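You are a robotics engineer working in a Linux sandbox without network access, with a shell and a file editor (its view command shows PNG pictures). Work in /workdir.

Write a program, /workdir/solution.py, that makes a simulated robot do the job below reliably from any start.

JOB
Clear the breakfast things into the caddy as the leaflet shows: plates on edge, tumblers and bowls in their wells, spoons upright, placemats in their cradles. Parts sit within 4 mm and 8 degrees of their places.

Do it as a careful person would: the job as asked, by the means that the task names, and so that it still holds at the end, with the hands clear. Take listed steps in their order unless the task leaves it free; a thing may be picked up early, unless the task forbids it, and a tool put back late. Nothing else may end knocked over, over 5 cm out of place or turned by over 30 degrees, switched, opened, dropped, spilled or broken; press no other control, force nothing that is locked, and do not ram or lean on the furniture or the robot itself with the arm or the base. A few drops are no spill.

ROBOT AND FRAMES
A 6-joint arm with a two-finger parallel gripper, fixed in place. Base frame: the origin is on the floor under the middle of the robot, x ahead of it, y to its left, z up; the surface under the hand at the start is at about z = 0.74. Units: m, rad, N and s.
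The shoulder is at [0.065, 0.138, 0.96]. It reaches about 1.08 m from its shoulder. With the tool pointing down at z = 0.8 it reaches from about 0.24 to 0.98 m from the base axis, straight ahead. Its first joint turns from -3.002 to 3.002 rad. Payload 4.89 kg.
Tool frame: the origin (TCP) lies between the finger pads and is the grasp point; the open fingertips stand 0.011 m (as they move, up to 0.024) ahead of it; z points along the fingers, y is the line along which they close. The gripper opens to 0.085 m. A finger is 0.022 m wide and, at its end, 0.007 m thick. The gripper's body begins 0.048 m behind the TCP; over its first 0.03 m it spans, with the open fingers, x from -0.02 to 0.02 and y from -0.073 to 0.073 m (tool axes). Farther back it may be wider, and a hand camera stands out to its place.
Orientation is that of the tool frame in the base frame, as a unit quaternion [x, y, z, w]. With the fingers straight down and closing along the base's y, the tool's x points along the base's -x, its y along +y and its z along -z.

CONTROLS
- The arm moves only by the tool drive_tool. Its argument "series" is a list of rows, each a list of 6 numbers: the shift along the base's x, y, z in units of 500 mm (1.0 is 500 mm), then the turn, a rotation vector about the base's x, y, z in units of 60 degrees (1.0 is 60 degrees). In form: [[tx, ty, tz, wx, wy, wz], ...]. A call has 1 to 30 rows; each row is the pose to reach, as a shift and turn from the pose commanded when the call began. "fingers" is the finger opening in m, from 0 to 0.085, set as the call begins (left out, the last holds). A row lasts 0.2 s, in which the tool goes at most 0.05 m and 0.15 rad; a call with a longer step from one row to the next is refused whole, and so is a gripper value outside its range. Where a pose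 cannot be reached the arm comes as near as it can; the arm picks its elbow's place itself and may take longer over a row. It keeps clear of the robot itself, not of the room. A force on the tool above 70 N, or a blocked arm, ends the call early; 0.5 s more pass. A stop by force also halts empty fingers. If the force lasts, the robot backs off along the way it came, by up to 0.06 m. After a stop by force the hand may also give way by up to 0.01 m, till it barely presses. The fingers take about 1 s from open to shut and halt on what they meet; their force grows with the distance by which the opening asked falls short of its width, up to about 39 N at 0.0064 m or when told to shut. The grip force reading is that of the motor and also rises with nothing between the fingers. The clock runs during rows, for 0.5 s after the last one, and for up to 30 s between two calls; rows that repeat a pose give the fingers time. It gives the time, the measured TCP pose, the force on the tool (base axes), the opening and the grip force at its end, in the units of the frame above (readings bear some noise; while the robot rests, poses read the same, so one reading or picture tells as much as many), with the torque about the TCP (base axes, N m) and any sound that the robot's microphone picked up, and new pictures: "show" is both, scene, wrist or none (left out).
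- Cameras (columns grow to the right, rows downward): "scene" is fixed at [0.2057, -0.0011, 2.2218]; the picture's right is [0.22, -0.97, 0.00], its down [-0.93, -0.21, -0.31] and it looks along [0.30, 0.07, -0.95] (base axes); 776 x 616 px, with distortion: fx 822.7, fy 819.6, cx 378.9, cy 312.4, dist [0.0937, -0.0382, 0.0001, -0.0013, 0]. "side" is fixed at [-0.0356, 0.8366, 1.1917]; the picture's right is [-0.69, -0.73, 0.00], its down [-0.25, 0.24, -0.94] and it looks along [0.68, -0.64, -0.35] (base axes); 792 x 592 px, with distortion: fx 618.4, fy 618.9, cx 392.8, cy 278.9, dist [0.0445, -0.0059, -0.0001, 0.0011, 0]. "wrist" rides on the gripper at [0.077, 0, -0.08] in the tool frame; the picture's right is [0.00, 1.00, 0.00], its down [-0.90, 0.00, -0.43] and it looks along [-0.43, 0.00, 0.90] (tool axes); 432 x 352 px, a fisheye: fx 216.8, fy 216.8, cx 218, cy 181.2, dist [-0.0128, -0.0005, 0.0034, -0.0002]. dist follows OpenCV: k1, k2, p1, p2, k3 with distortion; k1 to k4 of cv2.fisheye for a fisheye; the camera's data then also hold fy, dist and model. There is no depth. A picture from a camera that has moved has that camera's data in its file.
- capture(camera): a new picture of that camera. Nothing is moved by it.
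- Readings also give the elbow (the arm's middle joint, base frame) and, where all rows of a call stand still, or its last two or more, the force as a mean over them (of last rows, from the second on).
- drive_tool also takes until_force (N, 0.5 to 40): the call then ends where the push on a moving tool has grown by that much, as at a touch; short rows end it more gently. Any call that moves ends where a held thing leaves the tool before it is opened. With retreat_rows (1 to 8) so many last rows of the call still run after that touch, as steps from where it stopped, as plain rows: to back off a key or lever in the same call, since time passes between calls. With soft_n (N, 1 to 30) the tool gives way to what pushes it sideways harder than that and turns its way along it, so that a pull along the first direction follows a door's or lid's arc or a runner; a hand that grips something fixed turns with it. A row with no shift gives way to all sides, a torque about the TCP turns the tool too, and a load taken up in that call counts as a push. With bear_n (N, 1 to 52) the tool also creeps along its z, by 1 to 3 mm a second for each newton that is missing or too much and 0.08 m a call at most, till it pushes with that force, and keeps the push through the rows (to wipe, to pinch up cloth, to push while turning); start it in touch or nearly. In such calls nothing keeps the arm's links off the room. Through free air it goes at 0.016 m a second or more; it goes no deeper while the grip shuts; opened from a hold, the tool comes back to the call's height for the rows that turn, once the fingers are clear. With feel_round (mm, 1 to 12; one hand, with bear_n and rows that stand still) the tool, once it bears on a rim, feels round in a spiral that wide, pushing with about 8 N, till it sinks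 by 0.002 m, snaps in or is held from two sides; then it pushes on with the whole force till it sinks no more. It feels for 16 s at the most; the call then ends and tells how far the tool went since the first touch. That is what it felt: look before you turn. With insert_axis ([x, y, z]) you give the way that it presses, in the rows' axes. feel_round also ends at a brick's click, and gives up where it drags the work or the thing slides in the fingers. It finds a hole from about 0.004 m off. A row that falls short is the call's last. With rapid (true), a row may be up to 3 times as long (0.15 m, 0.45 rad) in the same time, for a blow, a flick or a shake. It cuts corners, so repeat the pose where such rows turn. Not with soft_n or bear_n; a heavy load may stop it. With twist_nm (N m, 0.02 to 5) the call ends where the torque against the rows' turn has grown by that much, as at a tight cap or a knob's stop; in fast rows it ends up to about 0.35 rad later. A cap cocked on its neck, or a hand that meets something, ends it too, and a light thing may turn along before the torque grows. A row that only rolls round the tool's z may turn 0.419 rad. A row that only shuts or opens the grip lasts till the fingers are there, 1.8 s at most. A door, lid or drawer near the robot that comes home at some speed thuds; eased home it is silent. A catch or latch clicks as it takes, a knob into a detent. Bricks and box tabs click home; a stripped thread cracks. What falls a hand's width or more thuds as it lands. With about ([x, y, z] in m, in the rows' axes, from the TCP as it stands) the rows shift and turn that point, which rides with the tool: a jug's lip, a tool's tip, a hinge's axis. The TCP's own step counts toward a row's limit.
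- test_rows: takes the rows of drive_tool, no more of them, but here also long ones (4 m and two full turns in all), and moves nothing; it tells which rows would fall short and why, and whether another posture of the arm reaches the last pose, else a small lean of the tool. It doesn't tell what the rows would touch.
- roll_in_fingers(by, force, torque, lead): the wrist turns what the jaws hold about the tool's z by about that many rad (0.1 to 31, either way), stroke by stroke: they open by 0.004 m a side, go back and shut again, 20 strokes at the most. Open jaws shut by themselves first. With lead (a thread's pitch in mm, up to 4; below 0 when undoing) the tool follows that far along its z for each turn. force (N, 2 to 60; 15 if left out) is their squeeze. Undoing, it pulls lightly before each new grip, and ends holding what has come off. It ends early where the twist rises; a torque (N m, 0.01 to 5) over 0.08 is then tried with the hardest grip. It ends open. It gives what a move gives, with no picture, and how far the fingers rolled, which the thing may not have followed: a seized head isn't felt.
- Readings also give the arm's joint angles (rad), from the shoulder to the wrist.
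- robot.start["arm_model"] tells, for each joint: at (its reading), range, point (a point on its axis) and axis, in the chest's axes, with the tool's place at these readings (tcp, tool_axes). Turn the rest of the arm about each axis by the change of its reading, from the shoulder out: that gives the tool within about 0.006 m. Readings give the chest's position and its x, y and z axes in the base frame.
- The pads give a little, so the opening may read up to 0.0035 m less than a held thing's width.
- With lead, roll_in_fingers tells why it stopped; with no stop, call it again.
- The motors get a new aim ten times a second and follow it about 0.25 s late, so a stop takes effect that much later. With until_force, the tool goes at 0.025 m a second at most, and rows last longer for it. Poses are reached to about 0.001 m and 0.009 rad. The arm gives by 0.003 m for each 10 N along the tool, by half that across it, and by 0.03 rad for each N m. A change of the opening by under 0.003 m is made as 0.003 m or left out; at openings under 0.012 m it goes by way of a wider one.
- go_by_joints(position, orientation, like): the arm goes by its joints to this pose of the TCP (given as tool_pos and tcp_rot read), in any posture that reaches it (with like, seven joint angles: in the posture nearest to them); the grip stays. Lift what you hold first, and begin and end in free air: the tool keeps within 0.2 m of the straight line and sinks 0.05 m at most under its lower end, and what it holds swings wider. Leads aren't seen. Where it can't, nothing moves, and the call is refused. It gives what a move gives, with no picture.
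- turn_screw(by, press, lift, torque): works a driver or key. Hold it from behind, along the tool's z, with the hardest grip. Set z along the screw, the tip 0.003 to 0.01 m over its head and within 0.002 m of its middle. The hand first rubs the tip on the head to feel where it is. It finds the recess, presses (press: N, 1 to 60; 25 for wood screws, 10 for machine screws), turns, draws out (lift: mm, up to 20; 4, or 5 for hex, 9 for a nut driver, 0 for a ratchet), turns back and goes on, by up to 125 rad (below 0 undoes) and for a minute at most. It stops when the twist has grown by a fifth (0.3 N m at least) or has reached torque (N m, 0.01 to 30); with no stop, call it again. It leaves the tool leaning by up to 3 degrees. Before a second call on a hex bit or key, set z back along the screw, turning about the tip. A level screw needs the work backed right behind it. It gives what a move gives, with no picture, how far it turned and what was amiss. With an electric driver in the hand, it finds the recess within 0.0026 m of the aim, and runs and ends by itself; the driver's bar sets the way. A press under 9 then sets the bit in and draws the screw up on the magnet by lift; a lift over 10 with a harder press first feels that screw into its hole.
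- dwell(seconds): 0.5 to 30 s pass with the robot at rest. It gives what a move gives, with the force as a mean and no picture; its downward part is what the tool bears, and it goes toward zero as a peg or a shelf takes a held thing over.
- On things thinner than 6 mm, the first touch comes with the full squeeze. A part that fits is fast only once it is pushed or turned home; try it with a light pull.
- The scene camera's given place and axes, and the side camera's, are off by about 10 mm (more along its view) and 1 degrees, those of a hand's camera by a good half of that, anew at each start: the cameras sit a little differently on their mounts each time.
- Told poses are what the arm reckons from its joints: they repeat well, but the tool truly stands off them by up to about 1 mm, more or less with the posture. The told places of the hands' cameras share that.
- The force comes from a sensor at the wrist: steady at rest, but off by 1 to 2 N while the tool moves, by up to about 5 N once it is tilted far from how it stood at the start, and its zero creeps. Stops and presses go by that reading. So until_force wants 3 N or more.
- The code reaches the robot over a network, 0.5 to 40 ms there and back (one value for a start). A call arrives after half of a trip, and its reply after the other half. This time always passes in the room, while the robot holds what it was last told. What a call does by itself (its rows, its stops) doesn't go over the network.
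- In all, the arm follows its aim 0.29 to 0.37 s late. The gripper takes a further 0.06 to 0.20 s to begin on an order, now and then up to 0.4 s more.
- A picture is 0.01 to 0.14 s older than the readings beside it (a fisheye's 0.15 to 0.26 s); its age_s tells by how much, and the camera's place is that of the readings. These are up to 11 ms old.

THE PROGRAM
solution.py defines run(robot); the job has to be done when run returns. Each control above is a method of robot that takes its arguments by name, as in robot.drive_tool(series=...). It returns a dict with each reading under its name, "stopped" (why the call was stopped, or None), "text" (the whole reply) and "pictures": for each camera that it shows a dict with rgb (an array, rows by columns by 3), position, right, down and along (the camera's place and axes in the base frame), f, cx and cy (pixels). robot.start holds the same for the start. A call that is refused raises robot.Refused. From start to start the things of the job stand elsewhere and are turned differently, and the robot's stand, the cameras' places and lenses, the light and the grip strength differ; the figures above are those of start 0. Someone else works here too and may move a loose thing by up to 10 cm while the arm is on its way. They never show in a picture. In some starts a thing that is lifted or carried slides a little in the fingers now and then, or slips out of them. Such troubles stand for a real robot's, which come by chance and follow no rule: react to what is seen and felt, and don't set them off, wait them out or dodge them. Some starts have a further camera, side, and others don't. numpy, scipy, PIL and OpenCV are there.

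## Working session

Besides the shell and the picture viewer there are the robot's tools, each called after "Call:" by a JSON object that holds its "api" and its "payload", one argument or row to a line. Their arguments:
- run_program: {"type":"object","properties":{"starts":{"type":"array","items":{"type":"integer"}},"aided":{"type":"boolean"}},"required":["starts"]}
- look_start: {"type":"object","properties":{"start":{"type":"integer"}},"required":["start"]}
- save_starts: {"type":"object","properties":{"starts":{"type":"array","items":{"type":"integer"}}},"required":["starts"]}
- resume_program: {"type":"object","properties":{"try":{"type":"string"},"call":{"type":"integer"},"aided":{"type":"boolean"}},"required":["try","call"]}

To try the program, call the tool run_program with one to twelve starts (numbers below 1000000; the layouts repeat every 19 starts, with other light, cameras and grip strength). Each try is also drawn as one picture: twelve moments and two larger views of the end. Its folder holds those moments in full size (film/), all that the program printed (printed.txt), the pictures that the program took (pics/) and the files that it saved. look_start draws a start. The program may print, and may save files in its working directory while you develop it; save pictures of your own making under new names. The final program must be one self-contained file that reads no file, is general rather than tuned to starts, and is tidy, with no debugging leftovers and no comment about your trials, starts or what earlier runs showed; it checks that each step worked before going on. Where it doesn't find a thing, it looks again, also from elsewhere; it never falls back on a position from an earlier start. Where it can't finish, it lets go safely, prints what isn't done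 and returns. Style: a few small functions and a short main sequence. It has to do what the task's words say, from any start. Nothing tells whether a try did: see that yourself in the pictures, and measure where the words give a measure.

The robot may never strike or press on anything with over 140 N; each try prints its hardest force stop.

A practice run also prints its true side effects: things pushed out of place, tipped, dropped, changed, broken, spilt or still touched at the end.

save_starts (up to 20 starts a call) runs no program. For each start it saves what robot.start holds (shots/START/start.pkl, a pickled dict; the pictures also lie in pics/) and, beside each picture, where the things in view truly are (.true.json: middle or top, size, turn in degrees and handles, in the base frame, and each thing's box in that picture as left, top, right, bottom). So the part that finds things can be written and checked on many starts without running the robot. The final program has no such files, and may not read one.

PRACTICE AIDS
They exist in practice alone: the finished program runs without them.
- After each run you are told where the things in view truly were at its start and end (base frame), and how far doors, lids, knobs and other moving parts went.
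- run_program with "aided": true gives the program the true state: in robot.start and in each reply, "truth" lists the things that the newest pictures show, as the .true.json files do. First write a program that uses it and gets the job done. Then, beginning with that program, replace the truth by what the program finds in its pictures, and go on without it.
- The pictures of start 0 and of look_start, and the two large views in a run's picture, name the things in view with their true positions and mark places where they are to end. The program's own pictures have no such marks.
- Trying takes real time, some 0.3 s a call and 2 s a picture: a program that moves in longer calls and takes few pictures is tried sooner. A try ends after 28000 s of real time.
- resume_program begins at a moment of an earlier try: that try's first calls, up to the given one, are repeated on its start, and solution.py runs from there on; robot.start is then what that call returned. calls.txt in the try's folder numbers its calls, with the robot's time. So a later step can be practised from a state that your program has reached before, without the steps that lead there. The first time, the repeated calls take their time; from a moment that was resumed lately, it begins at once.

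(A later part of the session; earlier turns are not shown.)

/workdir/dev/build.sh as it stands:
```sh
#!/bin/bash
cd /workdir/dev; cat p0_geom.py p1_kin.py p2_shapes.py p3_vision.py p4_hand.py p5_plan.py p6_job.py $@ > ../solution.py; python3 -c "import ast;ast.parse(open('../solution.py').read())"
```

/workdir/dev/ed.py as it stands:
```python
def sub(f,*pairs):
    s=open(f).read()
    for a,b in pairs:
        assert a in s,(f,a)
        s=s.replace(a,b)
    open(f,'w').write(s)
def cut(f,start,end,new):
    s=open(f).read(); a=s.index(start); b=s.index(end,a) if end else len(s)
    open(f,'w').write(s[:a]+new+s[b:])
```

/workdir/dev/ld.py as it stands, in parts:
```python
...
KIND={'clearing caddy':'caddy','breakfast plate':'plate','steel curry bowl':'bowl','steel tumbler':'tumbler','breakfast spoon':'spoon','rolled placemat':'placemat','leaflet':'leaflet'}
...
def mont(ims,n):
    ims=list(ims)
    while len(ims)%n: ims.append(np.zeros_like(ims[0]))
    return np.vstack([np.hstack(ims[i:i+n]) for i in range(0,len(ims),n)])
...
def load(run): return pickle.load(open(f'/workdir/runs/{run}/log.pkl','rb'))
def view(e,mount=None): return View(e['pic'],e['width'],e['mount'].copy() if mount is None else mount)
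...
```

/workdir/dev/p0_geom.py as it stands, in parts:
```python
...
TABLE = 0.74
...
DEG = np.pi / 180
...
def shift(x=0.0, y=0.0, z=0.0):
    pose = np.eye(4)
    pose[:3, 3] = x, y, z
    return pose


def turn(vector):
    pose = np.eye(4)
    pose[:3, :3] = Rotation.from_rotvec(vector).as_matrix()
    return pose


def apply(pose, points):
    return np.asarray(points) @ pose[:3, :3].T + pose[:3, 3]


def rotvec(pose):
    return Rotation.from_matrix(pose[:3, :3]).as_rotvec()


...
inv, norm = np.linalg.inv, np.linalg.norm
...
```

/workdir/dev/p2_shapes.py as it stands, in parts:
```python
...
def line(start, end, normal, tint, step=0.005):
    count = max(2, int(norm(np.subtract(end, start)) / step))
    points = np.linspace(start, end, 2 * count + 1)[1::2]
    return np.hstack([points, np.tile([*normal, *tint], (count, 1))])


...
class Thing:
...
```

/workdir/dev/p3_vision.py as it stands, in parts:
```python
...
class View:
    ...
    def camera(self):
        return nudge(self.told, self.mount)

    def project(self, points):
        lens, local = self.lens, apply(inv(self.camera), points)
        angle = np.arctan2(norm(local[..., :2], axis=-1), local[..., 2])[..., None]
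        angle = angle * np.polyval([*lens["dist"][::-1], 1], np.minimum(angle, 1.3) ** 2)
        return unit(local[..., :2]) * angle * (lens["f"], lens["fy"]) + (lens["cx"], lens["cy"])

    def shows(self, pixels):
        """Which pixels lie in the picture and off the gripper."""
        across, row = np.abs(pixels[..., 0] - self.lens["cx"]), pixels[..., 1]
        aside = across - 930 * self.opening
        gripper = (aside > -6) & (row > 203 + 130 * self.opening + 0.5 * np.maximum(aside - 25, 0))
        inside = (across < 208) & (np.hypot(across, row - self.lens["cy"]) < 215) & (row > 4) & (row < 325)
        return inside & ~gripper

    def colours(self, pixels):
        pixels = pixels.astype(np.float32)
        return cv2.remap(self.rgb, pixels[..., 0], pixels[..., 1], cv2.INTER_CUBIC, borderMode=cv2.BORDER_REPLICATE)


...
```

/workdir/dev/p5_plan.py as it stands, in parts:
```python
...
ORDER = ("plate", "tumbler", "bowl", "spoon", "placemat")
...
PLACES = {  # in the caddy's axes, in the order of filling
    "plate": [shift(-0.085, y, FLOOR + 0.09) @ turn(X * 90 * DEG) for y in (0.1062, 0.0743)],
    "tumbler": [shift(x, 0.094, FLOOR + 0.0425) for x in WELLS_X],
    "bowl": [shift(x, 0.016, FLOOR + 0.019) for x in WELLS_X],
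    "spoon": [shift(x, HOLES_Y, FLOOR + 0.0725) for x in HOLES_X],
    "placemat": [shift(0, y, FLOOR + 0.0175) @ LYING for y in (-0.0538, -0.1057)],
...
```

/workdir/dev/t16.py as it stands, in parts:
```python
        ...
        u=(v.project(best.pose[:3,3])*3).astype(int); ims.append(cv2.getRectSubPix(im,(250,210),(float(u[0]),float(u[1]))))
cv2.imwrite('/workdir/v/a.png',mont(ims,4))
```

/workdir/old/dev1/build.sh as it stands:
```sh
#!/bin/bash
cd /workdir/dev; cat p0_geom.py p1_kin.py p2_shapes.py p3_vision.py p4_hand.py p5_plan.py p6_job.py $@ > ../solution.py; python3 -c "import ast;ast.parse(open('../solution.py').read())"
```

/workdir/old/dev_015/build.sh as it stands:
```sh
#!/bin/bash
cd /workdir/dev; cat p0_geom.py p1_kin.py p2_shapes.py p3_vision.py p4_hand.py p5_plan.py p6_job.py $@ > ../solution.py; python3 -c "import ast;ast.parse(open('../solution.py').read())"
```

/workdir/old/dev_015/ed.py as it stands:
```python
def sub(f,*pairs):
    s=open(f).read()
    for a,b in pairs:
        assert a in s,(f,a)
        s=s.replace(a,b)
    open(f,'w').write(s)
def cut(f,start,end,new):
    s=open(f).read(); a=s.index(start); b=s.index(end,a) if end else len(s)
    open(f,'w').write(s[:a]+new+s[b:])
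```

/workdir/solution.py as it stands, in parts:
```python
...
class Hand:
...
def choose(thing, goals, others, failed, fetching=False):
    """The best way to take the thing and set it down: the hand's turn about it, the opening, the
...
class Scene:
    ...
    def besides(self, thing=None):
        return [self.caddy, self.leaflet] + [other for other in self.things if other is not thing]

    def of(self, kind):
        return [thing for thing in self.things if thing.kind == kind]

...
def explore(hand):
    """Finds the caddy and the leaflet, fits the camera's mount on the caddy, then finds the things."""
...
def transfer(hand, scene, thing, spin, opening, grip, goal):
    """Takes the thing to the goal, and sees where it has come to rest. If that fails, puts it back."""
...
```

```bash
cd /workdir; ls runs/021_start100; grep -rl "truly" runs/021_start100 | head; cat > dev/ck.py <<'E'
# end lines (pasted) -> offsets in the caddy's axes, mm; the caddy's turn is told in whole degrees, so it is refined within +-0.5
exec(open('/workdir/dev/ld.py').read())
import sys
for l in open(sys.argv[1]):
    if not l.strip(): continue
    T=[(KIND[n.strip()],np.array(eval(c)),float(y)) for n,c,y in re.findall(r'([a-z ]+) middle (\[.*?\]), turned (\S+) deg',l)]
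    def offs(dy):
        C=shift(*T[0][1][:2],TABLE)@turn(Z*(T[0][2]+dy)*DEG)
        return [(k,1000*min((apply(inv(C),c)-p[:3,3] for kk,c,_ in T if kk==k),key=norm)) for k in ORDER for p in PLACES[k]]
    dy=min(np.linspace(-.5,.5,11),key=lambda dy:sum((d[0]**2 if k=='plate' else d@d) for k,d in offs(dy)))
    print(l.split()[0],'%.1f'%dy,' '.join('%s %.1f'%(k[:3] if k!='placemat' else 'mat',norm(d)) for k,d in offs(dy)),'| plates',[d.round(1).tolist() for k,d in offs(dy)[:2]])
E
cat > v/e021.txt <<'E'
100 : clearing caddy middle [0.608, 0.12, 0.784], turned -90.0 degrees; breakfast plate middle [0.717, 0.206, 0.841], turned 81.0 degrees; steel curry bowl middle [0.624, 0.062, 0.771], turned 71.0 degrees; steel tumbler middle [0.703, 0.062, 0.794], turned -80.0 degrees; breakfast spoon middle [0.617, 0.245, 0.824], turned 9.0 degrees; rolled placemat middle [0.503, 0.121, 0.769], turned 90.0 degrees; breakfast plate middle [0.685, 0.205, 0.841], turned -94.0 degrees; steel curry bowl middle [0.625, -0.016, 0.771], turned -88.0 degrees; steel tumbler middle [0.701, -0.015, 0.794], turned -69.0 degrees; breakfast spoon middle [0.616, 0.166, 0.824], turned 1.0 degrees; rolled placemat middle [0.555, 0.121, 0.769], turned 90.0 degrees
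101 : clearing caddy middle [0.7, -0.016, 0.784], turned -89.0 degrees; breakfast plate middle [0.809, 0.07, 0.841], turned -78.0 degrees; steel curry bowl middle [0.718, -0.153, 0.771], turned -129.0 degrees; steel tumbler middle [0.795, -0.072, 0.794], turned -24.0 degrees; breakfast spoon middle [0.707, 0.108, 0.824], turned 9.0 degrees; rolled placemat middle [0.595, -0.016, 0.769], turned 91.0 degrees; breakfast plate middle [0.777, 0.069, 0.841], turned -87.0 degrees; steel curry bowl middle [0.717, -0.072, 0.771], turned 124.0 degrees; steel tumbler middle [0.795, -0.151, 0.794], turned -100.0 degrees; breakfast spoon middle [0.706, 0.029, 0.824], turned 5.0 degrees; rolled placemat middle [0.648, -0.016, 0.769], turned 90.0 degrees
102 : clearing caddy middle [0.575, 0.179, 0.784], turned -93.0 degrees; breakfast plate middle [0.689, 0.256, 0.841], turned -92.0 degrees; steel curry bowl middle [0.587, 0.121, 0.771], turned 0.0 degrees; steel tumbler middle [0.665, 0.115, 0.794], turned -167.0 degrees; breakfast spoon middle [0.589, 0.302, 0.824], turned 6.0 degrees; rolled placemat middle [0.469, 0.185, 0.769], turned 87.0 degrees; breakfast plate middle [0.657, 0.258, 0.841], turned 82.0 degrees; steel curry bowl middle [0.584, 0.042, 0.771], turned -90.0 degrees; steel tumbler middle [0.659, 0.039, 0.794], turned -90.0 degrees; breakfast spoon middle [0.583, 0.223, 0.824], turned 3.0 degrees; rolled placemat middle [0.523, 0.185, 0.769], turned 86.0 degrees
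103 : clearing caddy middle [0.559, -0.029, 0.784], turned 15.0 degrees; breakfast plate middle [0.458, 0.025, 0.841], turned -160.0 degrees; steel curry bowl middle [0.686, 0.019, 0.771], turned -81.0 degrees; steel tumbler middle [0.667, 0.095, 0.794], turned 163.0 degrees; breakfast spoon middle [0.513, -0.032, 0.824], turned 107.0 degrees; rolled placemat middle [0.572, -0.081, 0.769], turned 14.0 degrees; breakfast plate middle [0.451, 0.056, 0.841], turned 15.0 degrees; steel curry bowl middle [0.61, 0.001, 0.771], turned -93.0 degrees; steel tumbler middle [0.591, 0.076, 0.794], turned 147.0 degrees; breakfast spoon middle [0.435, -0.053, 0.824], turned 110.0 degrees; rolled placemat middle [0.585, -0.131, 0.769], turned 14.0 degrees
104 : clearing caddy middle [0.52, -0.022, 0.784], turned -87.0 degrees; breakfast plate middle [0.626, 0.068, 0.841], turned -88.0 degrees; steel curry bowl middle [0.538, -0.078, 0.771], turned -137.0 degrees; steel tumbler middle [0.616, -0.075, 0.794], turned -28.0 degrees; breakfast spoon middle [0.521, 0.102, 0.824], turned 12.0 degrees; rolled placemat middle [0.414, -0.027, 0.769], turned -87.0 degrees; breakfast plate middle [0.594, 0.066, 0.841], turned 95.0 degrees; steel curry bowl middle [0.543, -0.157, 0.771], turned -87.0 degrees; steel tumbler middle [0.621, -0.155, 0.794], turned -6.0 degrees; breakfast spoon middle [0.527, 0.023, 0.824], turned 86.0 degrees; rolled placemat middle [0.467, -0.025, 0.769], turned 93.0 degrees
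105 : clearing caddy middle [0.641, 0.075, 0.784], turned -88.0 degrees; breakfast plate middle [0.748, 0.162, 0.841], turned -89.0 degrees; steel curry bowl middle [0.66, 0.017, 0.771], turned 86.0 degrees; steel tumbler middle [0.739, 0.02, 0.794], turned 132.0 degrees; breakfast spoon middle [0.643, 0.199, 0.824], turned 11.0 degrees; rolled placemat middle [0.535, 0.07, 0.769], turned -88.0 degrees; breakfast plate middle [0.716, 0.163, 0.841], turned -90.0 degrees; steel curry bowl middle [0.663, -0.061, 0.771], turned -70.0 degrees; steel tumbler middle [0.74, -0.057, 0.794], turned -104.0 degrees; breakfast spoon middle [0.648, 0.12, 0.824], turned 7.0 degrees; rolled placemat middle [0.588, 0.072, 0.769], turned 92.0 degrees
E
python3 dev/ck.py v/e021.txt
```

```text
calls.txt
film
film.png
pics
printed.txt
solution.py
100 -0.1 pla 3.0 pla 2.7 tum 1.2 tum 1.7 bow 0.5 bow 1.3 spo 1.8 spo 1.7 mat 1.2 mat 1.1 | plates [[-1.2, 2.6, -0.8], [-0.1, 2.6, -0.8]]
101 -0.5 pla 3.6 pla 3.6 tum 0.9 tum 0.6 bow 1.5 bow 1.2 spo 1.2 spo 0.9 mat 1.9 mat 1.2 | plates [[-0.0, 3.5, -0.8], [0.7, 3.4, -0.8]]
102 -0.5 pla 3.2 pla 3.1 tum 1.0 tum 2.4 bow 0.6 bow 1.4 spo 1.1 spo 1.8 mat 3.2 mat 0.7 | plates [[1.2, 2.9, -0.8], [1.1, 2.7, -0.8]]
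103 -0.5 pla 3.7 pla 3.4 tum 0.5 tum 1.2 bow 0.7 bow 1.9 spo 1.7 spo 1.7 mat 0.6 mat 0.6 | plates [[1.7, 3.1, -0.8], [0.7, 3.3, -0.8]]
104 -0.3 pla 4.0 pla 3.9 tum 0.7 tum 1.5 bow 1.0 bow 0.7 spo 0.8 spo 2.0 mat 0.9 mat 0.5 | plates [[0.1, 3.9, -0.8], [0.6, 3.8, -0.8]]
105 0.2 pla 4.7 pla 4.1 tum 2.2 tum 0.7 bow 1.4 bow 0.9 spo 0.8 spo 1.7 mat 1.2 mat 1.1 | plates [[2.2, 4.1, -0.8], [-0.1, 4.0, -0.8]]
```

View /workdir/runs/021_start104/film.png

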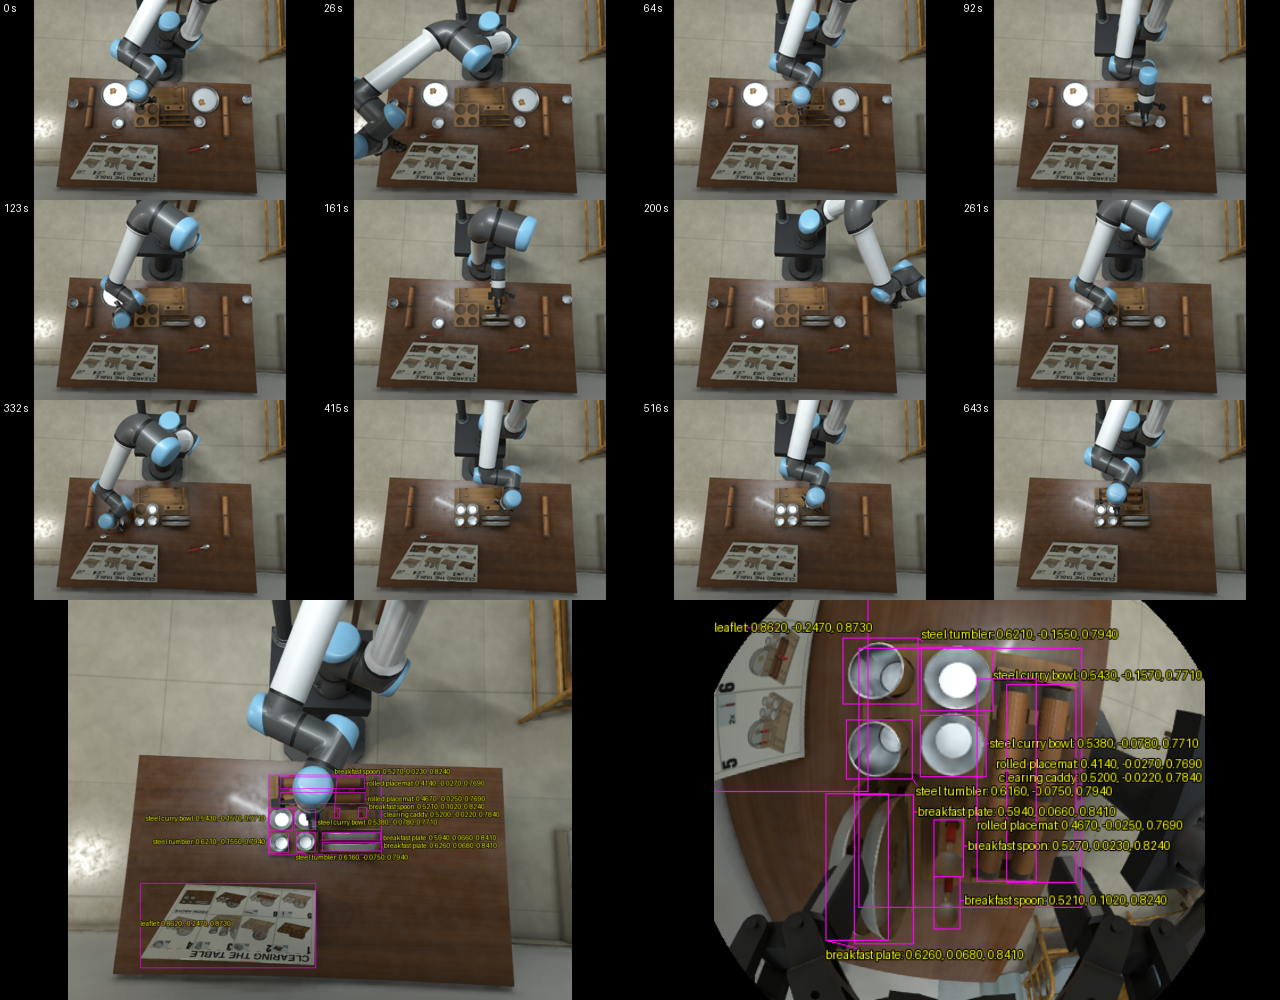

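```bash
cd /workdir/dev; cat > pq.py <<'E'
exec(open('/workdir/dev/ld.py').read())
import sys
for run in sorted(sum((glob.glob(f'/workdir/runs/{a}*') for a in sys.argv[1:]),[])):
    log=load(os.path.basename(run)); K=[Thing(k,p) for k,p in log[-1]['known']]
    calls=dict((int(l.split()[0]),float(l.split()[1])) for l in open(run+'/calls.txt') if l[0].isdigit())
    c=[t for e in log for t in e['truth'] or [] if 'caddy' in t['name']][-1]; C=shift(*c['centre'][:2],TABLE)@turn(rotvec(K[0].pose))
    for p in PLACES['plate']:
        o='';last=None
        for e in log:
            for t in e['truth'] or []:
                if KIND[t['name']]=='plate':
                    d=1000*(apply(inv(C),t['centre'])-p[:3,3])
                    if norm(d)<8:
                        s='(%.1f,%.1f,%.1f t%d top%.3f)'%(*d,t['tilt'],t['foot_top_z'][1])
                        s='(%.1f,%.1f,%.1f t%d)'%(*d,t['tilt'])
                        if s!=last: o+=' %ds%s'%(calls[e['n']],s)
                        last=s
        print(os.path.basename(run),o[:230])
E
python3 pq.py 020 014 013
```

```text
013_start20  174s(-2.1,2.5,-0.8 t87) 247s(-2.1,3.5,-0.8 t87)
013_start20  226s(2.6,2.4,-0.8 t87) 247s(2.6,3.4,3.2 t87) 254s(0.6,3.4,-0.8 t87)
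013_start21  163s(-0.7,2.7,-0.8 t88) 784s(-0.7,3.7,-0.8 t88)
013_start21  215s(2.6,3.5,-0.8 t87) 228s(2.6,3.5,3.2 t87) 235s(0.6,3.5,-0.8 t87)
013_start24  167s(-1.3,2.6,-0.8 t87)
013_start24  269s(2.8,2.5,-0.8 t87) 283s(2.8,3.5,3.2 t87) 290s(-1.2,2.5,-0.8 t87)
013_start26  165s(-1.0,2.6,-0.8 t87)
013_start26  216s(4.0,2.7,-0.8 t87) 229s(5.0,2.8,4.2 t87) 235s(-0.0,2.5,-0.8 t87)
014_start27  109s(2.5,2.7,-0.8 t87) 122s(2.5,2.7,3.2 t87) 128s(-0.6,2.5,-0.8 t87) 157s(-1.6,2.8,-0.8 t87)
014_start27  177s(3.5,2.4,-0.8 t87) 190s(2.5,2.6,4.2 t87) 197s(3.8,3.3,-0.8 t87) 210s(3.8,3.3,3.2 t87) 217s(-0.4,3.4,-0.8 t87)
014_start39  109s(2.4,4.1,-0.8 t87) 1039s(3.4,3.1,-0.8 t87)
014_start39  160s(-2.7,4.0,-0.8 t87) 1039s(-2.7,3.0,-0.8 t87)
014_start40  102s(-0.3,2.2,0.2 t88) 675s(-0.3,2.2,-0.8 t88) 1351s(-0.3,2.2,-0.8 t87) 1463s(0.7,2.1,-0.8 t87)
014_start40  155s(0.2,3.0,-0.8 t87) 1531s(0.2,2.0,-0.8 t87)
014_start45  1648s(6.8,-1.9,-0.8 t87) 1680s(-0.7,3.5,-0.8 t87)
014_start45  1680s(1.7,2.8,-0.8 t87)
020_start74  117s(0.2,3.8,-0.8 t87)
020_start74  168s(2.2,3.7,-0.8 t87)
020_start76  118s(-1.7,2.7,-0.8 t87) 130s(-1.8,3.7,3.2 t87) 137s(0.3,2.9,-0.8 t87)
020_start76  184s(0.0,2.7,-0.8 t87)
020_start79  161s(0.3,3.5,-0.8 t87)
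020_start79  212s(0.8,3.4,-0.8 t87)
020_start80  157s(-2.3,3.3,-0.8 t87)
020_start80  208s(1.5,3.2,-0.8 t88) 326s(1.5,3.2,-0.8 t87)
020_start84  117s(-0.5,2.6,-0.8 t87)
020_start84  166s(2.6,2.7,-0.8 t87) 179s(0.7,3.2,3.2 t87) 186s(0.7,3.2,-0.8 t87)
020_start89  215s(1.9,2.7,-0.8 t87) 235s(1.9,3.7,4.2 t87) 243s(-1.1,3.7,-0.8 t87)
020_start89  345s(-1.1,3.6,-0.8 t87)
```

```bash
cd /workdir/dev; cat > rk.py <<'E'
exec(open('/workdir/dev/ld.py').read())
import sys
ims=[]
for run in ('020_start74','020_start84','020_start79'):
    log=load(run); C=log[-1]['known'][0][1]
    for i in (6,7,8,9):
        v=view(log[i],log[-1]['mount'].copy())
        xs=np.arange(-.2,.03,.0005); ys=np.arange(.145,.04,-.0005)
        g=np.stack(np.meshgrid(xs,ys,[.088],indexing='xy'),-1)[:,:,0]
        im=(255*(np.clip(v.colours(v.project(apply(C,g)))-8,0,255)[:,:,::-1]/255)**.6).astype(np.uint8).copy()
        for y in (.1062,.0743): cv2.line(im,(0,int((.145-y)/.0005)),(12,int((.145-y)/.0005)),(0,255,0),1)
        cv2.putText(im,str(apply(inv(C),v.camera[:3,3]).round(2)),(20,12),0,.4,(0,255,255),1)
        ims.append(im)
cv2.imwrite('/workdir/v/a.png',mont(ims,3))
E
python3 rk.py
```

```text
(no output)
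```

View /workdir/v/a.png

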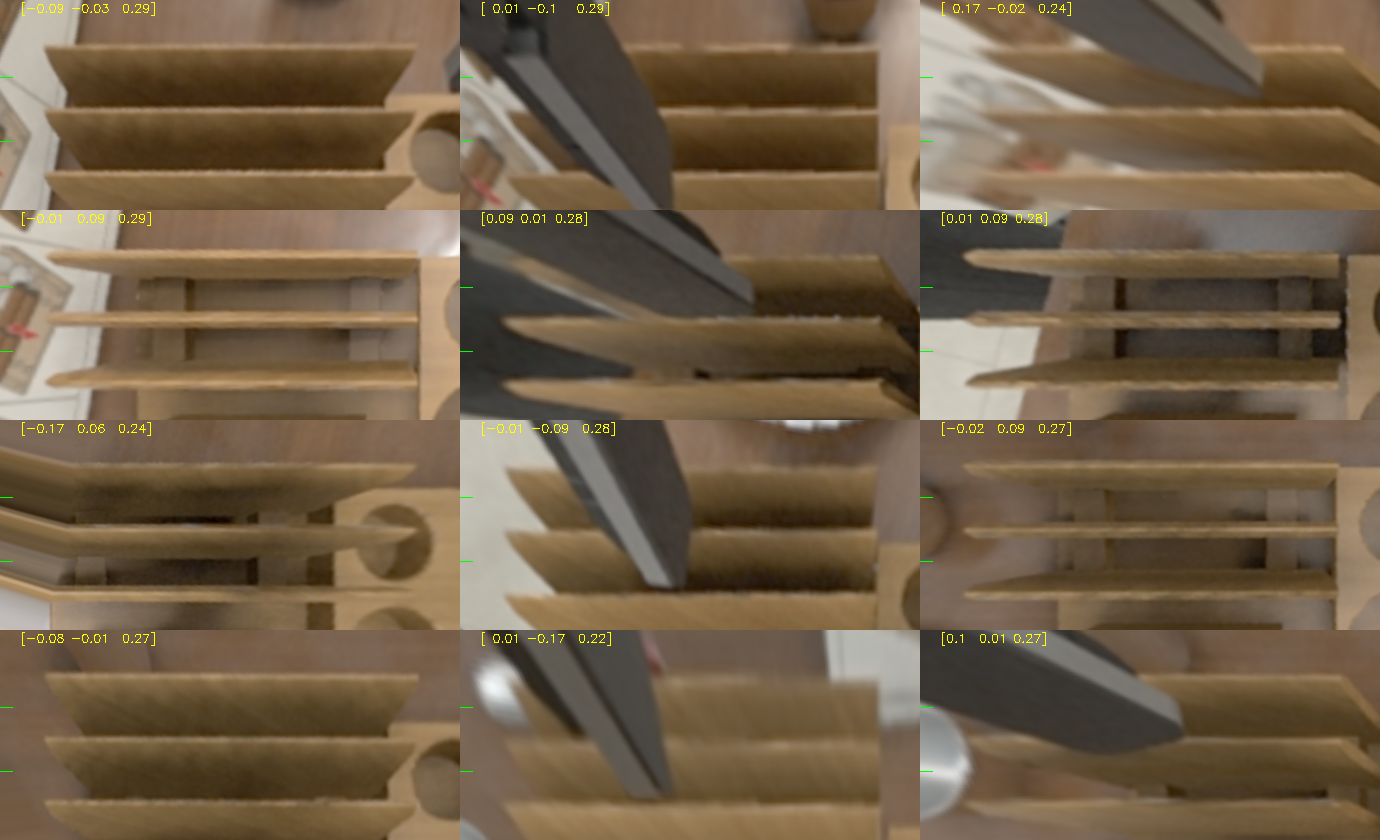

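```bash
cd /workdir/dev; cat > rk2.py <<'E'
exec(open('/workdir/dev/ld.py').read())
import sys
rows=[];lab=[]
for run in sorted(glob.glob('/workdir/runs/020*')+glob.glob('/workdir/runs/01[1-4]*')):
    run=os.path.basename(run)
    try: log=load(run)
    except: continue
    c=[t for e in log[:10] for t in e['truth'] or [] if 'caddy' in t['name']]
    C=log[10]['known'][0][1]
    for i in (6,7,8,9):
        v=view(log[i],log[-1]['mount'].copy()); cam=apply(inv(C),v.camera[:3,3])
        xs=np.arange(-.12,-.05,.001); ys=np.arange(.045,.135,.0001)
        g=np.stack(np.meshgrid(ys,xs,[.088],indexing='xy'),-1)[:,:,0][...,[1,0,2]]
        px=v.project(apply(C,g))
        if not v.shows(px).all(): continue
        p=np.log(v.colours(px)[...,0]).mean(0); d=np.gradient(cv2.GaussianBlur(p[None],(0,0),3)[0])
        o=[]
        for y in (.0584,.0903,.1222):
            m=np.abs(ys-y)<.006
            o+=[(1000*ys[m][d[m].argmax()],d[m].max()*100),(1000*ys[m][d[m].argmin()],-d[m].min()*100)]
        rows.append((cam[1],cam[2],o,run))
for y,z,o,run in sorted(rows): print('%.2f %.2f'%(y,z),'  '.join('%.1f(%.1f)'%a for a in o),run)
E
python3 rk2.py
```

```text
Traceback (most recent call last):
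  File "/workdir/dev/rk2.py", line 9, in <module>
    C=log[10]['known'][0][1]
      ~~~~~~~~~~~~~~~~^^^
IndexError: list index out of range
```

```bash
cd /workdir/dev; sed -i "s/C=log\[10\]\['known'\]\[0\]\[1\]/if not log[10]['known']: continue\n    C=log[10]['known'][0][1]/" rk2.py; python3 rk2.py
```

```text
-0.17 0.24 52.4(0.1)  59.2(1.1)  84.3(0.2)  90.9(0.6)  116.2(0.2)  124.2(0.3) 013_start26
-0.17 0.23 52.4(0.2)  58.5(1.2)  84.3(0.4)  90.3(0.7)  116.2(0.2)  122.7(0.4) 014_start45
-0.08 0.28 55.2(0.7)  60.5(2.9)  86.5(1.1)  92.5(2.3)  118.3(1.0)  124.3(0.4) 020_start76
-0.08 0.29 56.3(1.0)  60.3(4.0)  87.9(1.4)  92.4(3.6)  120.2(1.5)  124.1(1.0) 011_start19
-0.07 0.28 55.6(1.2)  59.8(5.1)  87.0(1.2)  91.5(3.6)  120.6(2.4)  126.3(0.1) 011_start30
-0.06 0.29 56.4(1.7)  59.7(5.7)  87.9(2.2)  91.5(5.2)  119.7(2.0)  123.2(0.7) 011_start19
-0.05 0.28 56.1(1.0)  59.3(4.0)  87.6(1.2)  91.2(3.7)  119.2(1.0)  122.8(1.3) 014_start45
-0.05 0.28 56.0(0.4)  59.6(3.0)  87.6(1.0)  91.7(3.1)  119.3(0.9)  123.4(1.1) 013_start26
-0.04 0.29 56.1(0.7)  59.3(3.8)  87.8(1.2)  91.2(3.5)  119.6(1.1)  123.1(2.0) 020_start80
-0.04 0.29 57.0(0.7)  60.0(4.2)  88.7(1.4)  91.8(4.0)  120.4(1.2)  123.6(2.0) 013_start24
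-0.04 0.29 56.7(0.4)  60.3(3.4)  88.4(1.0)  92.0(2.9)  120.0(0.9)  123.7(1.5) 011_start4
-0.04 0.28 56.6(1.0)  59.6(4.4)  88.2(1.6)  91.3(3.8)  119.8(1.2)  123.1(2.0) 012_start34
-0.03 0.27 56.4(0.4)  59.9(3.5)  88.0(1.1)  91.7(2.8)  119.5(1.0)  123.4(1.7) 012_start23
-0.03 0.29 56.6(0.5)  60.6(2.8)  87.9(1.0)  92.4(2.9)  119.6(0.9)  124.0(1.2) 012_start22
-0.03 0.28 56.9(1.8)  60.3(7.0)  88.6(2.0)  91.9(6.3)  120.4(1.9)  123.8(3.3) 011_start30
-0.03 0.29 56.9(0.8)  60.4(4.0)  88.3(1.3)  91.8(3.4)  120.0(1.2)  123.4(1.5) 014_start39
-0.03 0.29 56.7(0.8)  60.2(3.4)  87.9(1.1)  91.7(3.1)  119.2(0.9)  122.6(1.3) 012_start51
-0.03 0.29 56.9(2.1)  60.2(5.8)  88.5(2.4)  91.8(5.7)  120.3(2.2)  123.4(1.2) 020_start74
-0.02 0.28 56.7(0.9)  59.8(4.8)  88.4(1.5)  91.5(4.1)  120.2(1.2)  123.1(1.6) 011_start32
-0.02 0.29 56.4(0.3)  60.4(3.0)  88.0(1.1)  92.0(2.9)  119.6(1.0)  123.8(1.3) 012_start25
-0.02 0.28 56.4(0.7)  60.2(3.2)  87.9(1.2)  91.9(3.0)  119.5(0.9)  123.6(1.3) 011_start3
-0.02 0.29 57.1(0.9)  60.5(4.4)  88.8(1.7)  91.9(4.0)  126.6(1.3)  123.7(2.9) 020_start89
-0.02 0.29 56.7(0.7)  60.4(3.4)  88.3(1.4)  91.9(3.3)  120.0(1.0)  123.7(1.4) 014_start40
-0.02 0.28 57.2(0.9)  60.2(4.7)  88.8(1.6)  91.7(4.3)  120.4(1.5)  123.3(2.2) 013_start21
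-0.01 0.30 57.2(1.2)  60.6(3.7)  88.7(1.3)  91.9(3.4)  120.5(1.4)  123.7(1.9) 013_start20
-0.01 0.27 57.2(1.2)  60.4(4.2)  88.8(1.6)  92.0(4.0)  120.4(1.4)  123.6(2.0) 020_start79
-0.00 0.28 57.2(0.9)  60.8(3.4)  88.7(1.7)  91.9(3.9)  120.3(1.3)  123.3(1.6) 011_start28
0.05 0.23 54.0(2.7)  62.7(4.8)  89.2(2.2)  93.5(6.0)  121.0(1.6)  123.8(1.1) 014_start27
0.06 0.24 54.5(2.8)  62.8(4.7)  89.3(1.6)  93.7(5.8)  121.0(1.2)  124.1(1.7) 020_start84
0.08 0.29 54.9(3.2)  59.8(1.9)  84.7(5.5)  94.2(2.7)  121.1(3.4)  125.1(1.4) 011_start19
0.08 0.29 55.1(1.9)  60.1(2.7)  84.7(3.1)  91.8(2.0)  121.0(1.7)  123.9(1.8) 014_start39
0.08 0.29 55.2(1.5)  60.5(2.1)  84.7(2.6)  92.3(1.7)  120.9(1.3)  124.3(1.4) 012_start22
0.08 0.29 54.7(1.5)  60.0(2.3)  84.5(2.5)  91.8(1.6)  120.5(1.4)  124.1(1.6) 012_start25
0.09 0.29 55.2(3.0)  59.9(3.0)  86.0(3.7)  94.6(2.9)  121.2(2.0)  123.6(2.1) 013_start24
0.09 0.28 55.4(2.7)  60.0(3.3)  86.4(3.3)  94.6(2.8)  121.1(2.2)  123.5(1.9) 013_start21
0.09 0.29 55.0(3.0)  59.9(2.8)  86.2(3.1)  94.7(2.4)  121.2(1.8)  123.9(1.7) 011_start4
0.09 0.28 55.2(2.2)  60.3(1.4)  85.9(3.7)  94.7(2.3)  120.9(2.6)  125.5(1.3) 020_start76
0.09 0.27 55.3(2.2)  59.7(2.9)  86.2(3.3)  91.4(2.2)  121.0(2.0)  125.1(1.9) 020_start79
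0.09 0.29 55.5(2.6)  60.1(1.6)  86.2(3.7)  94.6(3.2)  121.0(3.2)  125.4(2.7) 020_start74
0.09 0.29 55.1(2.0)  59.8(2.8)  86.1(2.6)  94.5(2.1)  120.6(1.6)  123.7(1.7) 014_start40
0.09 0.28 55.5(2.7)  59.8(3.1)  86.4(3.2)  91.6(2.5)  121.1(2.2)  125.4(2.3) 011_start32
0.09 0.28 55.0(1.7)  59.6(2.0)  85.9(3.0)  94.5(2.4)  120.7(1.7)  125.3(1.9) 014_start27
0.09 0.28 55.5(2.1)  60.1(2.8)  86.4(2.5)  94.6(2.0)  120.9(2.0)  123.4(1.6) 011_start28
0.09 0.28 55.4(2.4)  59.9(2.8)  86.2(4.3)  94.9(3.0)  121.0(1.3)  125.7(2.1) 020_start84
0.09 0.27 55.5(3.1)  60.0(2.5)  86.4(2.9)  91.8(2.1)  121.0(1.7)  123.9(1.7) 012_start23
0.09 0.30 55.5(2.1)  59.9(3.0)  86.4(3.3)  94.7(2.5)  121.0(2.0)  125.4(2.0) 013_start20
0.10 0.29 55.1(3.3)  59.6(2.6)  86.1(3.4)  94.9(2.6)  120.8(2.1)  125.4(2.5) 020_start89
0.17 0.24 57.2(6.3)  54.8(5.8)  89.1(6.0)  91.9(2.3)  120.6(5.2)  123.6(2.0) 011_start30
```

```bash
cd /workdir/dev; cp ../solution.py ../old/solution_021.py; mkdir -p ../old/dev_021; cp p?_*.py ../old/dev_021; cat > ptest.py <<'E'

# ======== plate test
_KIND={'clearing caddy':'caddy','breakfast plate':'plate'}
def _say(hand, scene, tag):
    r = hand.robot.capture(camera='wrist'); T = r['truth']
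    c = [t for t in T if 'caddy' in t['name']][0]; C = shift(*c['centre'][:2], TABLE) @ turn(rotvec(scene.caddy.pose))
    o = ''
    for p in PLACES['plate']:
        for t in T:
            if 'plate' in t['name']:
                d = 1000 * (apply(inv(C), t['centre']) - p[:3, 3])
                if norm(d[:2]) < 12: o += ' (%.1f,%.1f,%.1f t%d)' % (*d, t['tilt'])
    print(tag, o)
_deliver = deliver
def deliver(hand, scene, thing, load, goal):
    short = _deliver(hand, scene, thing, load, goal)
    _say(hand, scene, ' down short %.1f' % (1000 * short))
    return short
def run(robot):
    hand = Hand(robot); scene = explore(hand)
    for n, place in enumerate(PLACES['plate']):
        seat = scene.seat('plate', place)
        thing = [t for t in scene.of('plate') if t.resting][0]
        for lean in LEANS[n]:
            goal = scene.caddy.pose @ place @ shift(0, -0.027) @ turn(X * lean * DEG) @ shift(0, 0.027)
            try:
                plan = choose(thing, [goal], scene.besides(thing), [])
                transfer(hand, scene, thing, *plan)
            except Setback as s:
                print('setback', s); return
            _say(hand, scene, 'plate %d lean %.1f' % (n, lean))
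    for _ in range(4): robot.dwell(seconds=30)
    _say(hand, scene, 'later')
LEANS = ((0,), (2.0,))
LEANS = ((2.0,), (3.5,))
E
./build.sh ptest.py
```

```text
(no output)
```

Call:
{"api": "run_program", "payload": {
  "starts": [0,1,5,9],
  "aided": true
}}

```text
start 0: the program ran to its end; ended at 82 s after 35 calls; force stops 0; side effects: none; picture: runs/022_start0/film.png
truly, at the start (base frame, m): clearing caddy middle [0.636, 0.168, 0.784], turned 175.0 degrees; breakfast plate middle [0.582, 0.428, 0.75], turned -86.0 degrees; steel curry bowl middle [0.924, 0.411, 0.759], turned 92.0 degrees; steel tumbler middle [0.727, 0.485, 0.782], turned -95.0 degrees; breakfast spoon middle [0.838, 0.447, 0.746], turned 76.0 degrees; rolled placemat middle [0.709, 0.597, 0.757], turned -6.0 degrees; breakfast plate middle [0.551, -0.155, 0.75], turned -119.0 degrees; steel curry bowl middle [0.734, -0.141, 0.759], turned -106.0 degrees; steel tumbler middle [0.816, -0.04, 0.782], turned -40.0 degrees; breakfast spoon middle [0.836, -0.219, 0.746], turned -101.0 degrees; rolled placemat middle [0.628, -0.357, 0.757], turned 10.0 degrees
truly, at the end (base frame, m): clearing caddy middle [0.636, 0.168, 0.784], turned 175.0 degrees; breakfast plate middle [0.582, 0.428, 0.75], turned -86.0 degrees; steel curry bowl middle [0.924, 0.411, 0.759], turned 92.0 degrees; steel tumbler middle [0.727, 0.485, 0.782], turned -95.0 degrees; breakfast spoon middle [0.838, 0.447, 0.746], turned 76.0 degrees; rolled placemat middle [0.709, 0.597, 0.757], turned -6.0 degrees; breakfast plate middle [0.599, -0.088, 0.75], turned -125.0 degrees; steel curry bowl middle [0.734, -0.141, 0.759], turned -106.0 degrees; steel tumbler middle [0.816, -0.04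, 0.782], turned -40.0 degrees; breakfast spoon middle [0.836, -0.219, 0.746], turned -101.0 degrees; rolled placemat middle [0.628, -0.357, 0.757], turned 10.0 degrees; leaflet middle [0.998, 0.002, 0.873], turned -85.0 degrees
setback stopped in row 8: the held thing left the tool; the commanded pose is now the measured one

start 1: the program ran to its end; ended at 274 s after 71 calls; force stops 0; side effects: none; picture: runs/022_start1/film.png
truly, at the start (base frame, m): clearing caddy middle [0.641, 0.028, 0.784], turned -90.0 degrees; breakfast plate middle [0.561, 0.326, 0.75], turned -89.0 degrees; steel curry bowl middle [0.725, 0.28, 0.759], turned -84.0 degrees; steel tumbler middle [0.572, 0.569, 0.782], turned -26.0 degrees; breakfast spoon middle [0.945, 0.208, 0.746], turned 71.0 degrees; rolled placemat middle [0.615, 0.47, 0.757], turned 0.0 degrees; breakfast plate middle [0.575, -0.285, 0.75], turned -20.0 degrees; steel curry bowl middle [0.735, -0.235, 0.759], turned -90.0 degrees; steel tumbler middle [0.749, -0.356, 0.782], turned -95.0 degrees; breakfast spoon middle [0.815, -0.296, 0.746], turned -94.0 degrees; rolled placemat middle [0.739, -0.453, 0.757], turned -7.0 degrees
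truly, at the end (base frame, m): clearing caddy middle [0.641, 0.028, 0.784], turned -90.0 degrees; breakfast plate middle [0.717, 0.116, 0.841], turned -90.0 degrees; steel curry bowl middle [0.725, 0.28, 0.759], turned -84.0 degrees; steel tumbler middle [0.572, 0.569, 0.782], turned -26.0 degrees; breakfast spoon middle [0.945, 0.208, 0.746], turned 71.0 degrees; rolled placemat middle [0.615, 0.47, 0.757], turned 0.0 degrees; breakfast plate middle [0.749, 0.111, 0.841], turned 83.0 degrees; steel curry bowl middle [0.735, -0.235, 0.759], turned -90.0 degrees; steel tumbler middle [0.749, -0.356, 0.782], turned -95.0 degrees; breakfast spoon middle [0.815, -0.296, 0.746], turned -94.0 degrees; rolled placemat middle [0.739, -0.453, 0.757], turned -7.0 degrees; leaflet middle [0.979, -0.137, 0.873], turned -86.0 degrees
 down short 1.1  (-0.3,-2.6,0.2 t93)
plate 0 lean 2.0  (2.7,2.3,-0.8 t87)
 down short 1.8  (2.7,2.3,-0.8 t87) (-0.5,-3.7,0.2 t94)
plate 1 lean 3.5  (2.7,2.3,-0.8 t87) (-2.5,2.3,-0.8 t87)
later  (2.7,2.3,-0.8 t87) (-2.5,2.3,-0.8 t87)

start 5: the program ran to its end; ended at 281 s after 71 calls; force stops 0; side effects: none; picture: runs/022_start5/film.png
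truly, at the start (base frame, m): clearing caddy middle [0.608, 0.12, 0.784], turned -90.0 degrees; breakfast plate middle [0.491, 0.422, 0.75], turned -7.0 degrees; steel curry bowl middle [0.852, 0.259, 0.759], turned 87.0 degrees; steel tumbler middle [0.692, 0.423, 0.782], turned -82.0 degrees; breakfast spoon middle [0.788, 0.44, 0.746], turned 119.0 degrees; rolled placemat middle [0.548, 0.598, 0.757], turned 3.0 degrees; breakfast plate middle [0.525, -0.185, 0.75], turned -20.0 degrees; steel curry bowl middle [0.692, -0.142, 0.759], turned -94.0 degrees; steel tumbler middle [0.692, -0.24, 0.782], turned -69.0 degrees; breakfast spoon middle [0.774, -0.204, 0.746], turned -95.0 degrees; rolled placemat middle [0.575, -0.349, 0.757], turned -1.0 degrees
truly, at the end (base frame, m): clearing caddy middle [0.608, 0.12, 0.784], turned -90.0 degrees; breakfast plate middle [0.717, 0.205, 0.841], turned 82.0 degrees; steel curry bowl middle [0.852, 0.259, 0.759], turned 87.0 degrees; steel tumbler middle [0.692, 0.423, 0.782], turned -82.0 degrees; breakfast spoon middle [0.788, 0.44, 0.746], turned 119.0 degrees; rolled placemat middle [0.548, 0.598, 0.757], turned 3.0 degrees; breakfast plate middle [0.685, 0.207, 0.841], turned -94.0 degrees; steel curry bowl middle [0.692, -0.142, 0.759], turned -94.0 degrees; steel tumbler middle [0.692, -0.24, 0.782], turned -69.0 degrees; breakfast spoon middle [0.774, -0.204, 0.746], turned -95.0 degrees; rolled placemat middle [0.575, -0.349, 0.757], turned -1.0 degrees; leaflet middle [0.931, -0.026, 0.873], turned -86.0 degrees
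 down short 1.1  (-0.0,-1.2,0.2 t92)
plate 0 lean 2.0  (-0.0,2.8,-0.8 t87)
 down short 1.9  (-0.0,2.8,-0.8 t87) (-2.0,-3.3,0.2 t93)
plate 1 lean 3.5  (-0.0,2.8,-0.8 t87) (-2.0,2.7,-0.8 t87)
later  (-0.0,2.8,-0.8 t87) (-2.0,2.7,-0.8 t87)

start 9: the program ran to its end; ended at 77 s after 31 calls; force stops 0; side effects: none; picture: runs/022_start9/film.png
truly, at the start (base frame, m): clearing caddy middle [0.52, -0.022, 0.784], turned -87.0 degrees; breakfast plate middle [0.457, 0.274, 0.75], turned -90.0 degrees; steel curry bowl middle [0.608, 0.231, 0.759], turned -92.0 degrees; steel tumbler middle [0.458, 0.515, 0.782], turned -30.0 degrees; breakfast spoon middle [0.782, 0.23, 0.746], turned 105.0 degrees; rolled placemat middle [0.562, 0.406, 0.757], turned 1.0 degrees; breakfast plate middle [0.442, -0.337, 0.75], turned 173.0 degrees; steel curry bowl middle [0.634, -0.298, 0.759], turned -89.0 degrees; steel tumbler middle [0.521, -0.569, 0.782], turned -9.0 degrees; breakfast spoon middle [0.715, -0.343, 0.746], turned -82.0 degrees; rolled placemat middle [0.533, -0.49, 0.757], turned -2.0 degrees; leaflet middle [0.862, -0.247, 0.873], turned -91.0 degrees
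truly, at the end (base frame, m): clearing caddy middle [0.52, -0.022, 0.784], turned -87.0 degrees; breakfast plate middle [0.418, 0.287, 0.75], turned -90.0 degrees; steel curry bowl middle [0.608, 0.231, 0.759], turned -92.0 degrees; steel tumbler middle [0.458, 0.515, 0.782], turned -30.0 degrees; breakfast spoon middle [0.782, 0.23, 0.746], turned 105.0 degrees; rolled placemat middle [0.562, 0.406, 0.757], turned 1.0 degrees; breakfast plate middle [0.442, -0.337, 0.75], turned 173.0 degrees; steel curry bowl middle [0.634, -0.298, 0.759], turned -89.0 degrees; steel tumbler middle [0.521, -0.569, 0.782], turned -9.0 degrees; breakfast spoon middle [0.715, -0.343, 0.746], turned -82.0 degrees; rolled placemat middle [0.533, -0.49, 0.757], turned -2.0 degrees
setback the fingers did not get hold of the plate
```

```bash
cd /workdir/dev; python3 - <<'E'
from ed import *
sub('ptest.py',("for lean in LEANS[n]:","for lean, back in LEANS[n]:"),("place @ shift(0, -0.027)","place @ shift(0, -0.027, -back)"),("LEANS = ((0,), (2.0,))\nLEANS = ((2.0,), (3.5,))","LEANS = (((0, 0.002),), ((0.5, 0.003),))"))
E
./build.sh ptest.py
```

```text
(no output)
```

Call:
{"api": "run_program", "payload": {
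  "starts": [1,5,6],
  "aided": true
}}

```text
start 1: the program ran to its end; ended at 273 s after 71 calls; force stops 0; side effects: none; picture: runs/023_start1/film.png
truly, at the start (base frame, m): clearing caddy middle [0.641, 0.028, 0.784], turned -90.0 degrees; breakfast plate middle [0.561, 0.326, 0.75], turned -89.0 degrees; steel curry bowl middle [0.725, 0.28, 0.759], turned -84.0 degrees; steel tumbler middle [0.572, 0.569, 0.782], turned -26.0 degrees; breakfast spoon middle [0.945, 0.208, 0.746], turned 71.0 degrees; rolled placemat middle [0.615, 0.47, 0.757], turned 0.0 degrees; breakfast plate middle [0.575, -0.285, 0.75], turned -20.0 degrees; steel curry bowl middle [0.735, -0.235, 0.759], turned -90.0 degrees; steel tumbler middle [0.749, -0.356, 0.782], turned -95.0 degrees; breakfast spoon middle [0.815, -0.296, 0.746], turned -94.0 degrees; rolled placemat middle [0.739, -0.453, 0.757], turned -7.0 degrees
truly, at the end (base frame, m): clearing caddy middle [0.641, 0.028, 0.784], turned -90.0 degrees; breakfast plate middle [0.716, 0.113, 0.842], turned -90.0 degrees; steel curry bowl middle [0.725, 0.28, 0.759], turned -84.0 degrees; steel tumbler middle [0.572, 0.569, 0.782], turned -26.0 degrees; breakfast spoon middle [0.945, 0.208, 0.746], turned 71.0 degrees; rolled placemat middle [0.615, 0.47, 0.757], turned 0.0 degrees; breakfast plate middle [0.749, 0.11, 0.841], turned 83.0 degrees; steel curry bowl middle [0.735, -0.235, 0.759], turned -90.0 degrees; steel tumbler middle [0.749, -0.356, 0.782], turned -95.0 degrees; breakfast spoon middle [0.815, -0.296, 0.746], turned -94.0 degrees; rolled placemat middle [0.739, -0.453, 0.757], turned -7.0 degrees; leaflet middle [0.979, -0.137, 0.873], turned -86.0 degrees
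 down short 0.4  (0.7,0.4,0.2 t91)
plate 0 lean 0.0  (3.7,2.3,-0.8 t87)
 down short 1.4  (3.7,2.3,-0.8 t87) (0.5,0.3,0.2 t91)
plate 1 lean 0.5  (3.7,2.3,-0.8 t87) (0.5,1.3,0.2 t90)
later  (3.7,2.3,-0.8 t87) (0.5,1.3,0.2 t90)

start 5: the program ran to its end; ended at 103 s after 43 calls; force stops 0; side effects: none; picture: runs/023_start5/film.png
truly, at the start (base frame, m): clearing caddy middle [0.608, 0.12, 0.784], turned -90.0 degrees; breakfast plate middle [0.491, 0.422, 0.75], turned -7.0 degrees; steel curry bowl middle [0.852, 0.259, 0.759], turned 87.0 degrees; steel tumbler middle [0.692, 0.423, 0.782], turned -82.0 degrees; breakfast spoon middle [0.788, 0.44, 0.746], turned 119.0 degrees; rolled placemat middle [0.548, 0.598, 0.757], turned 3.0 degrees; breakfast plate middle [0.525, -0.185, 0.75], turned -20.0 degrees; steel curry bowl middle [0.692, -0.142, 0.759], turned -94.0 degrees; steel tumbler middle [0.692, -0.24, 0.782], turned -69.0 degrees; breakfast spoon middle [0.774, -0.204, 0.746], turned -95.0 degrees; rolled placemat middle [0.575, -0.349, 0.757], turned -1.0 degrees
truly, at the end (base frame, m): clearing caddy middle [0.608, 0.12, 0.784], turned -90.0 degrees; breakfast plate middle [0.716, 0.208, 0.841], turned 88.0 degrees; steel curry bowl middle [0.852, 0.259, 0.759], turned 87.0 degrees; steel tumbler middle [0.692, 0.423, 0.782], turned -82.0 degrees; breakfast spoon middle [0.788, 0.44, 0.746], turned 119.0 degrees; rolled placemat middle [0.548, 0.598, 0.757], turned 3.0 degrees; breakfast plate middle [0.525, -0.185, 0.75], turned -20.0 degrees; steel curry bowl middle [0.692, -0.142, 0.759], turned -94.0 degrees; steel tumbler middle [0.692, -0.24, 0.782], turned -69.0 degrees; breakfast spoon middle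 [0.774, -0.204, 0.746], turned -95.0 degrees; rolled placemat middle [0.575, -0.349, 0.757], turned -1.0 degrees; leaflet middle [0.931, -0.026, 0.873], turned -86.0 degrees
 down short 1.5  (0.2,1.9,-0.8 t90)
setback the plate may not be where it was put

start 6: the program ran to its end; ended at 120 s after 53 calls; force stops 0; side effects: cl plate0 is still touched; picture: runs/023_start6/film.png
truly, at the start (base frame, m): clearing caddy middle [0.7, -0.016, 0.784], turned -89.0 degrees; breakfast plate middle [0.597, 0.28, 0.75], turned -2.0 degrees; steel curry bowl middle [0.749, 0.226, 0.759], turned -102.0 degrees; steel tumbler middle [1.008, 0.216, 0.782], turned -84.0 degrees; breakfast spoon middle [0.884, 0.285, 0.746], turned 82.0 degrees; rolled placemat middle [0.715, 0.446, 0.757], turned 3.0 degrees; breakfast plate middle [0.625, -0.335, 0.75], turned -20.0 degrees; steel curry bowl middle [0.899, -0.052, 0.759], turned 80.0 degrees; steel tumbler middle [0.793, -0.363, 0.782], turned -100.0 degrees; breakfast spoon middle [0.869, -0.308, 0.746], turned -95.0 degrees; rolled placemat middle [0.662, -0.514, 0.757], turned -4.0 degrees
truly, at the end (base frame, m): clearing caddy middle [0.7, -0.016, 0.784], turned -89.0 degrees; breakfast plate middle [0.622, 0.264, 0.75], turned -2.0 degrees; steel curry bowl middle [0.749, 0.226, 0.759], turned -102.0 degrees; steel tumbler middle [1.008, 0.216, 0.782], turned -84.0 degrees; breakfast spoon middle [0.884, 0.285, 0.746], turned 82.0 degrees; rolled placemat middle [0.715, 0.446, 0.757], turned 3.0 degrees; breakfast plate middle [0.809, 0.072, 0.841], turned -87.0 degrees; steel curry bowl middle [0.899, -0.052, 0.759], turned 80.0 degrees; steel tumbler middle [0.793, -0.363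, 0.782], turned -100.0 degrees; breakfast spoon middle [0.869, -0.308, 0.746], turned -95.0 degrees; rolled placemat middle [0.662, -0.514, 0.757], turned -4.0 degrees
 down short 2.4  (-0.9,-0.3,0.2 t90)
plate 0 lean 0.0  (-1.8,3.7,-0.8 t87)
setback the fingers did not get hold of the plate
```

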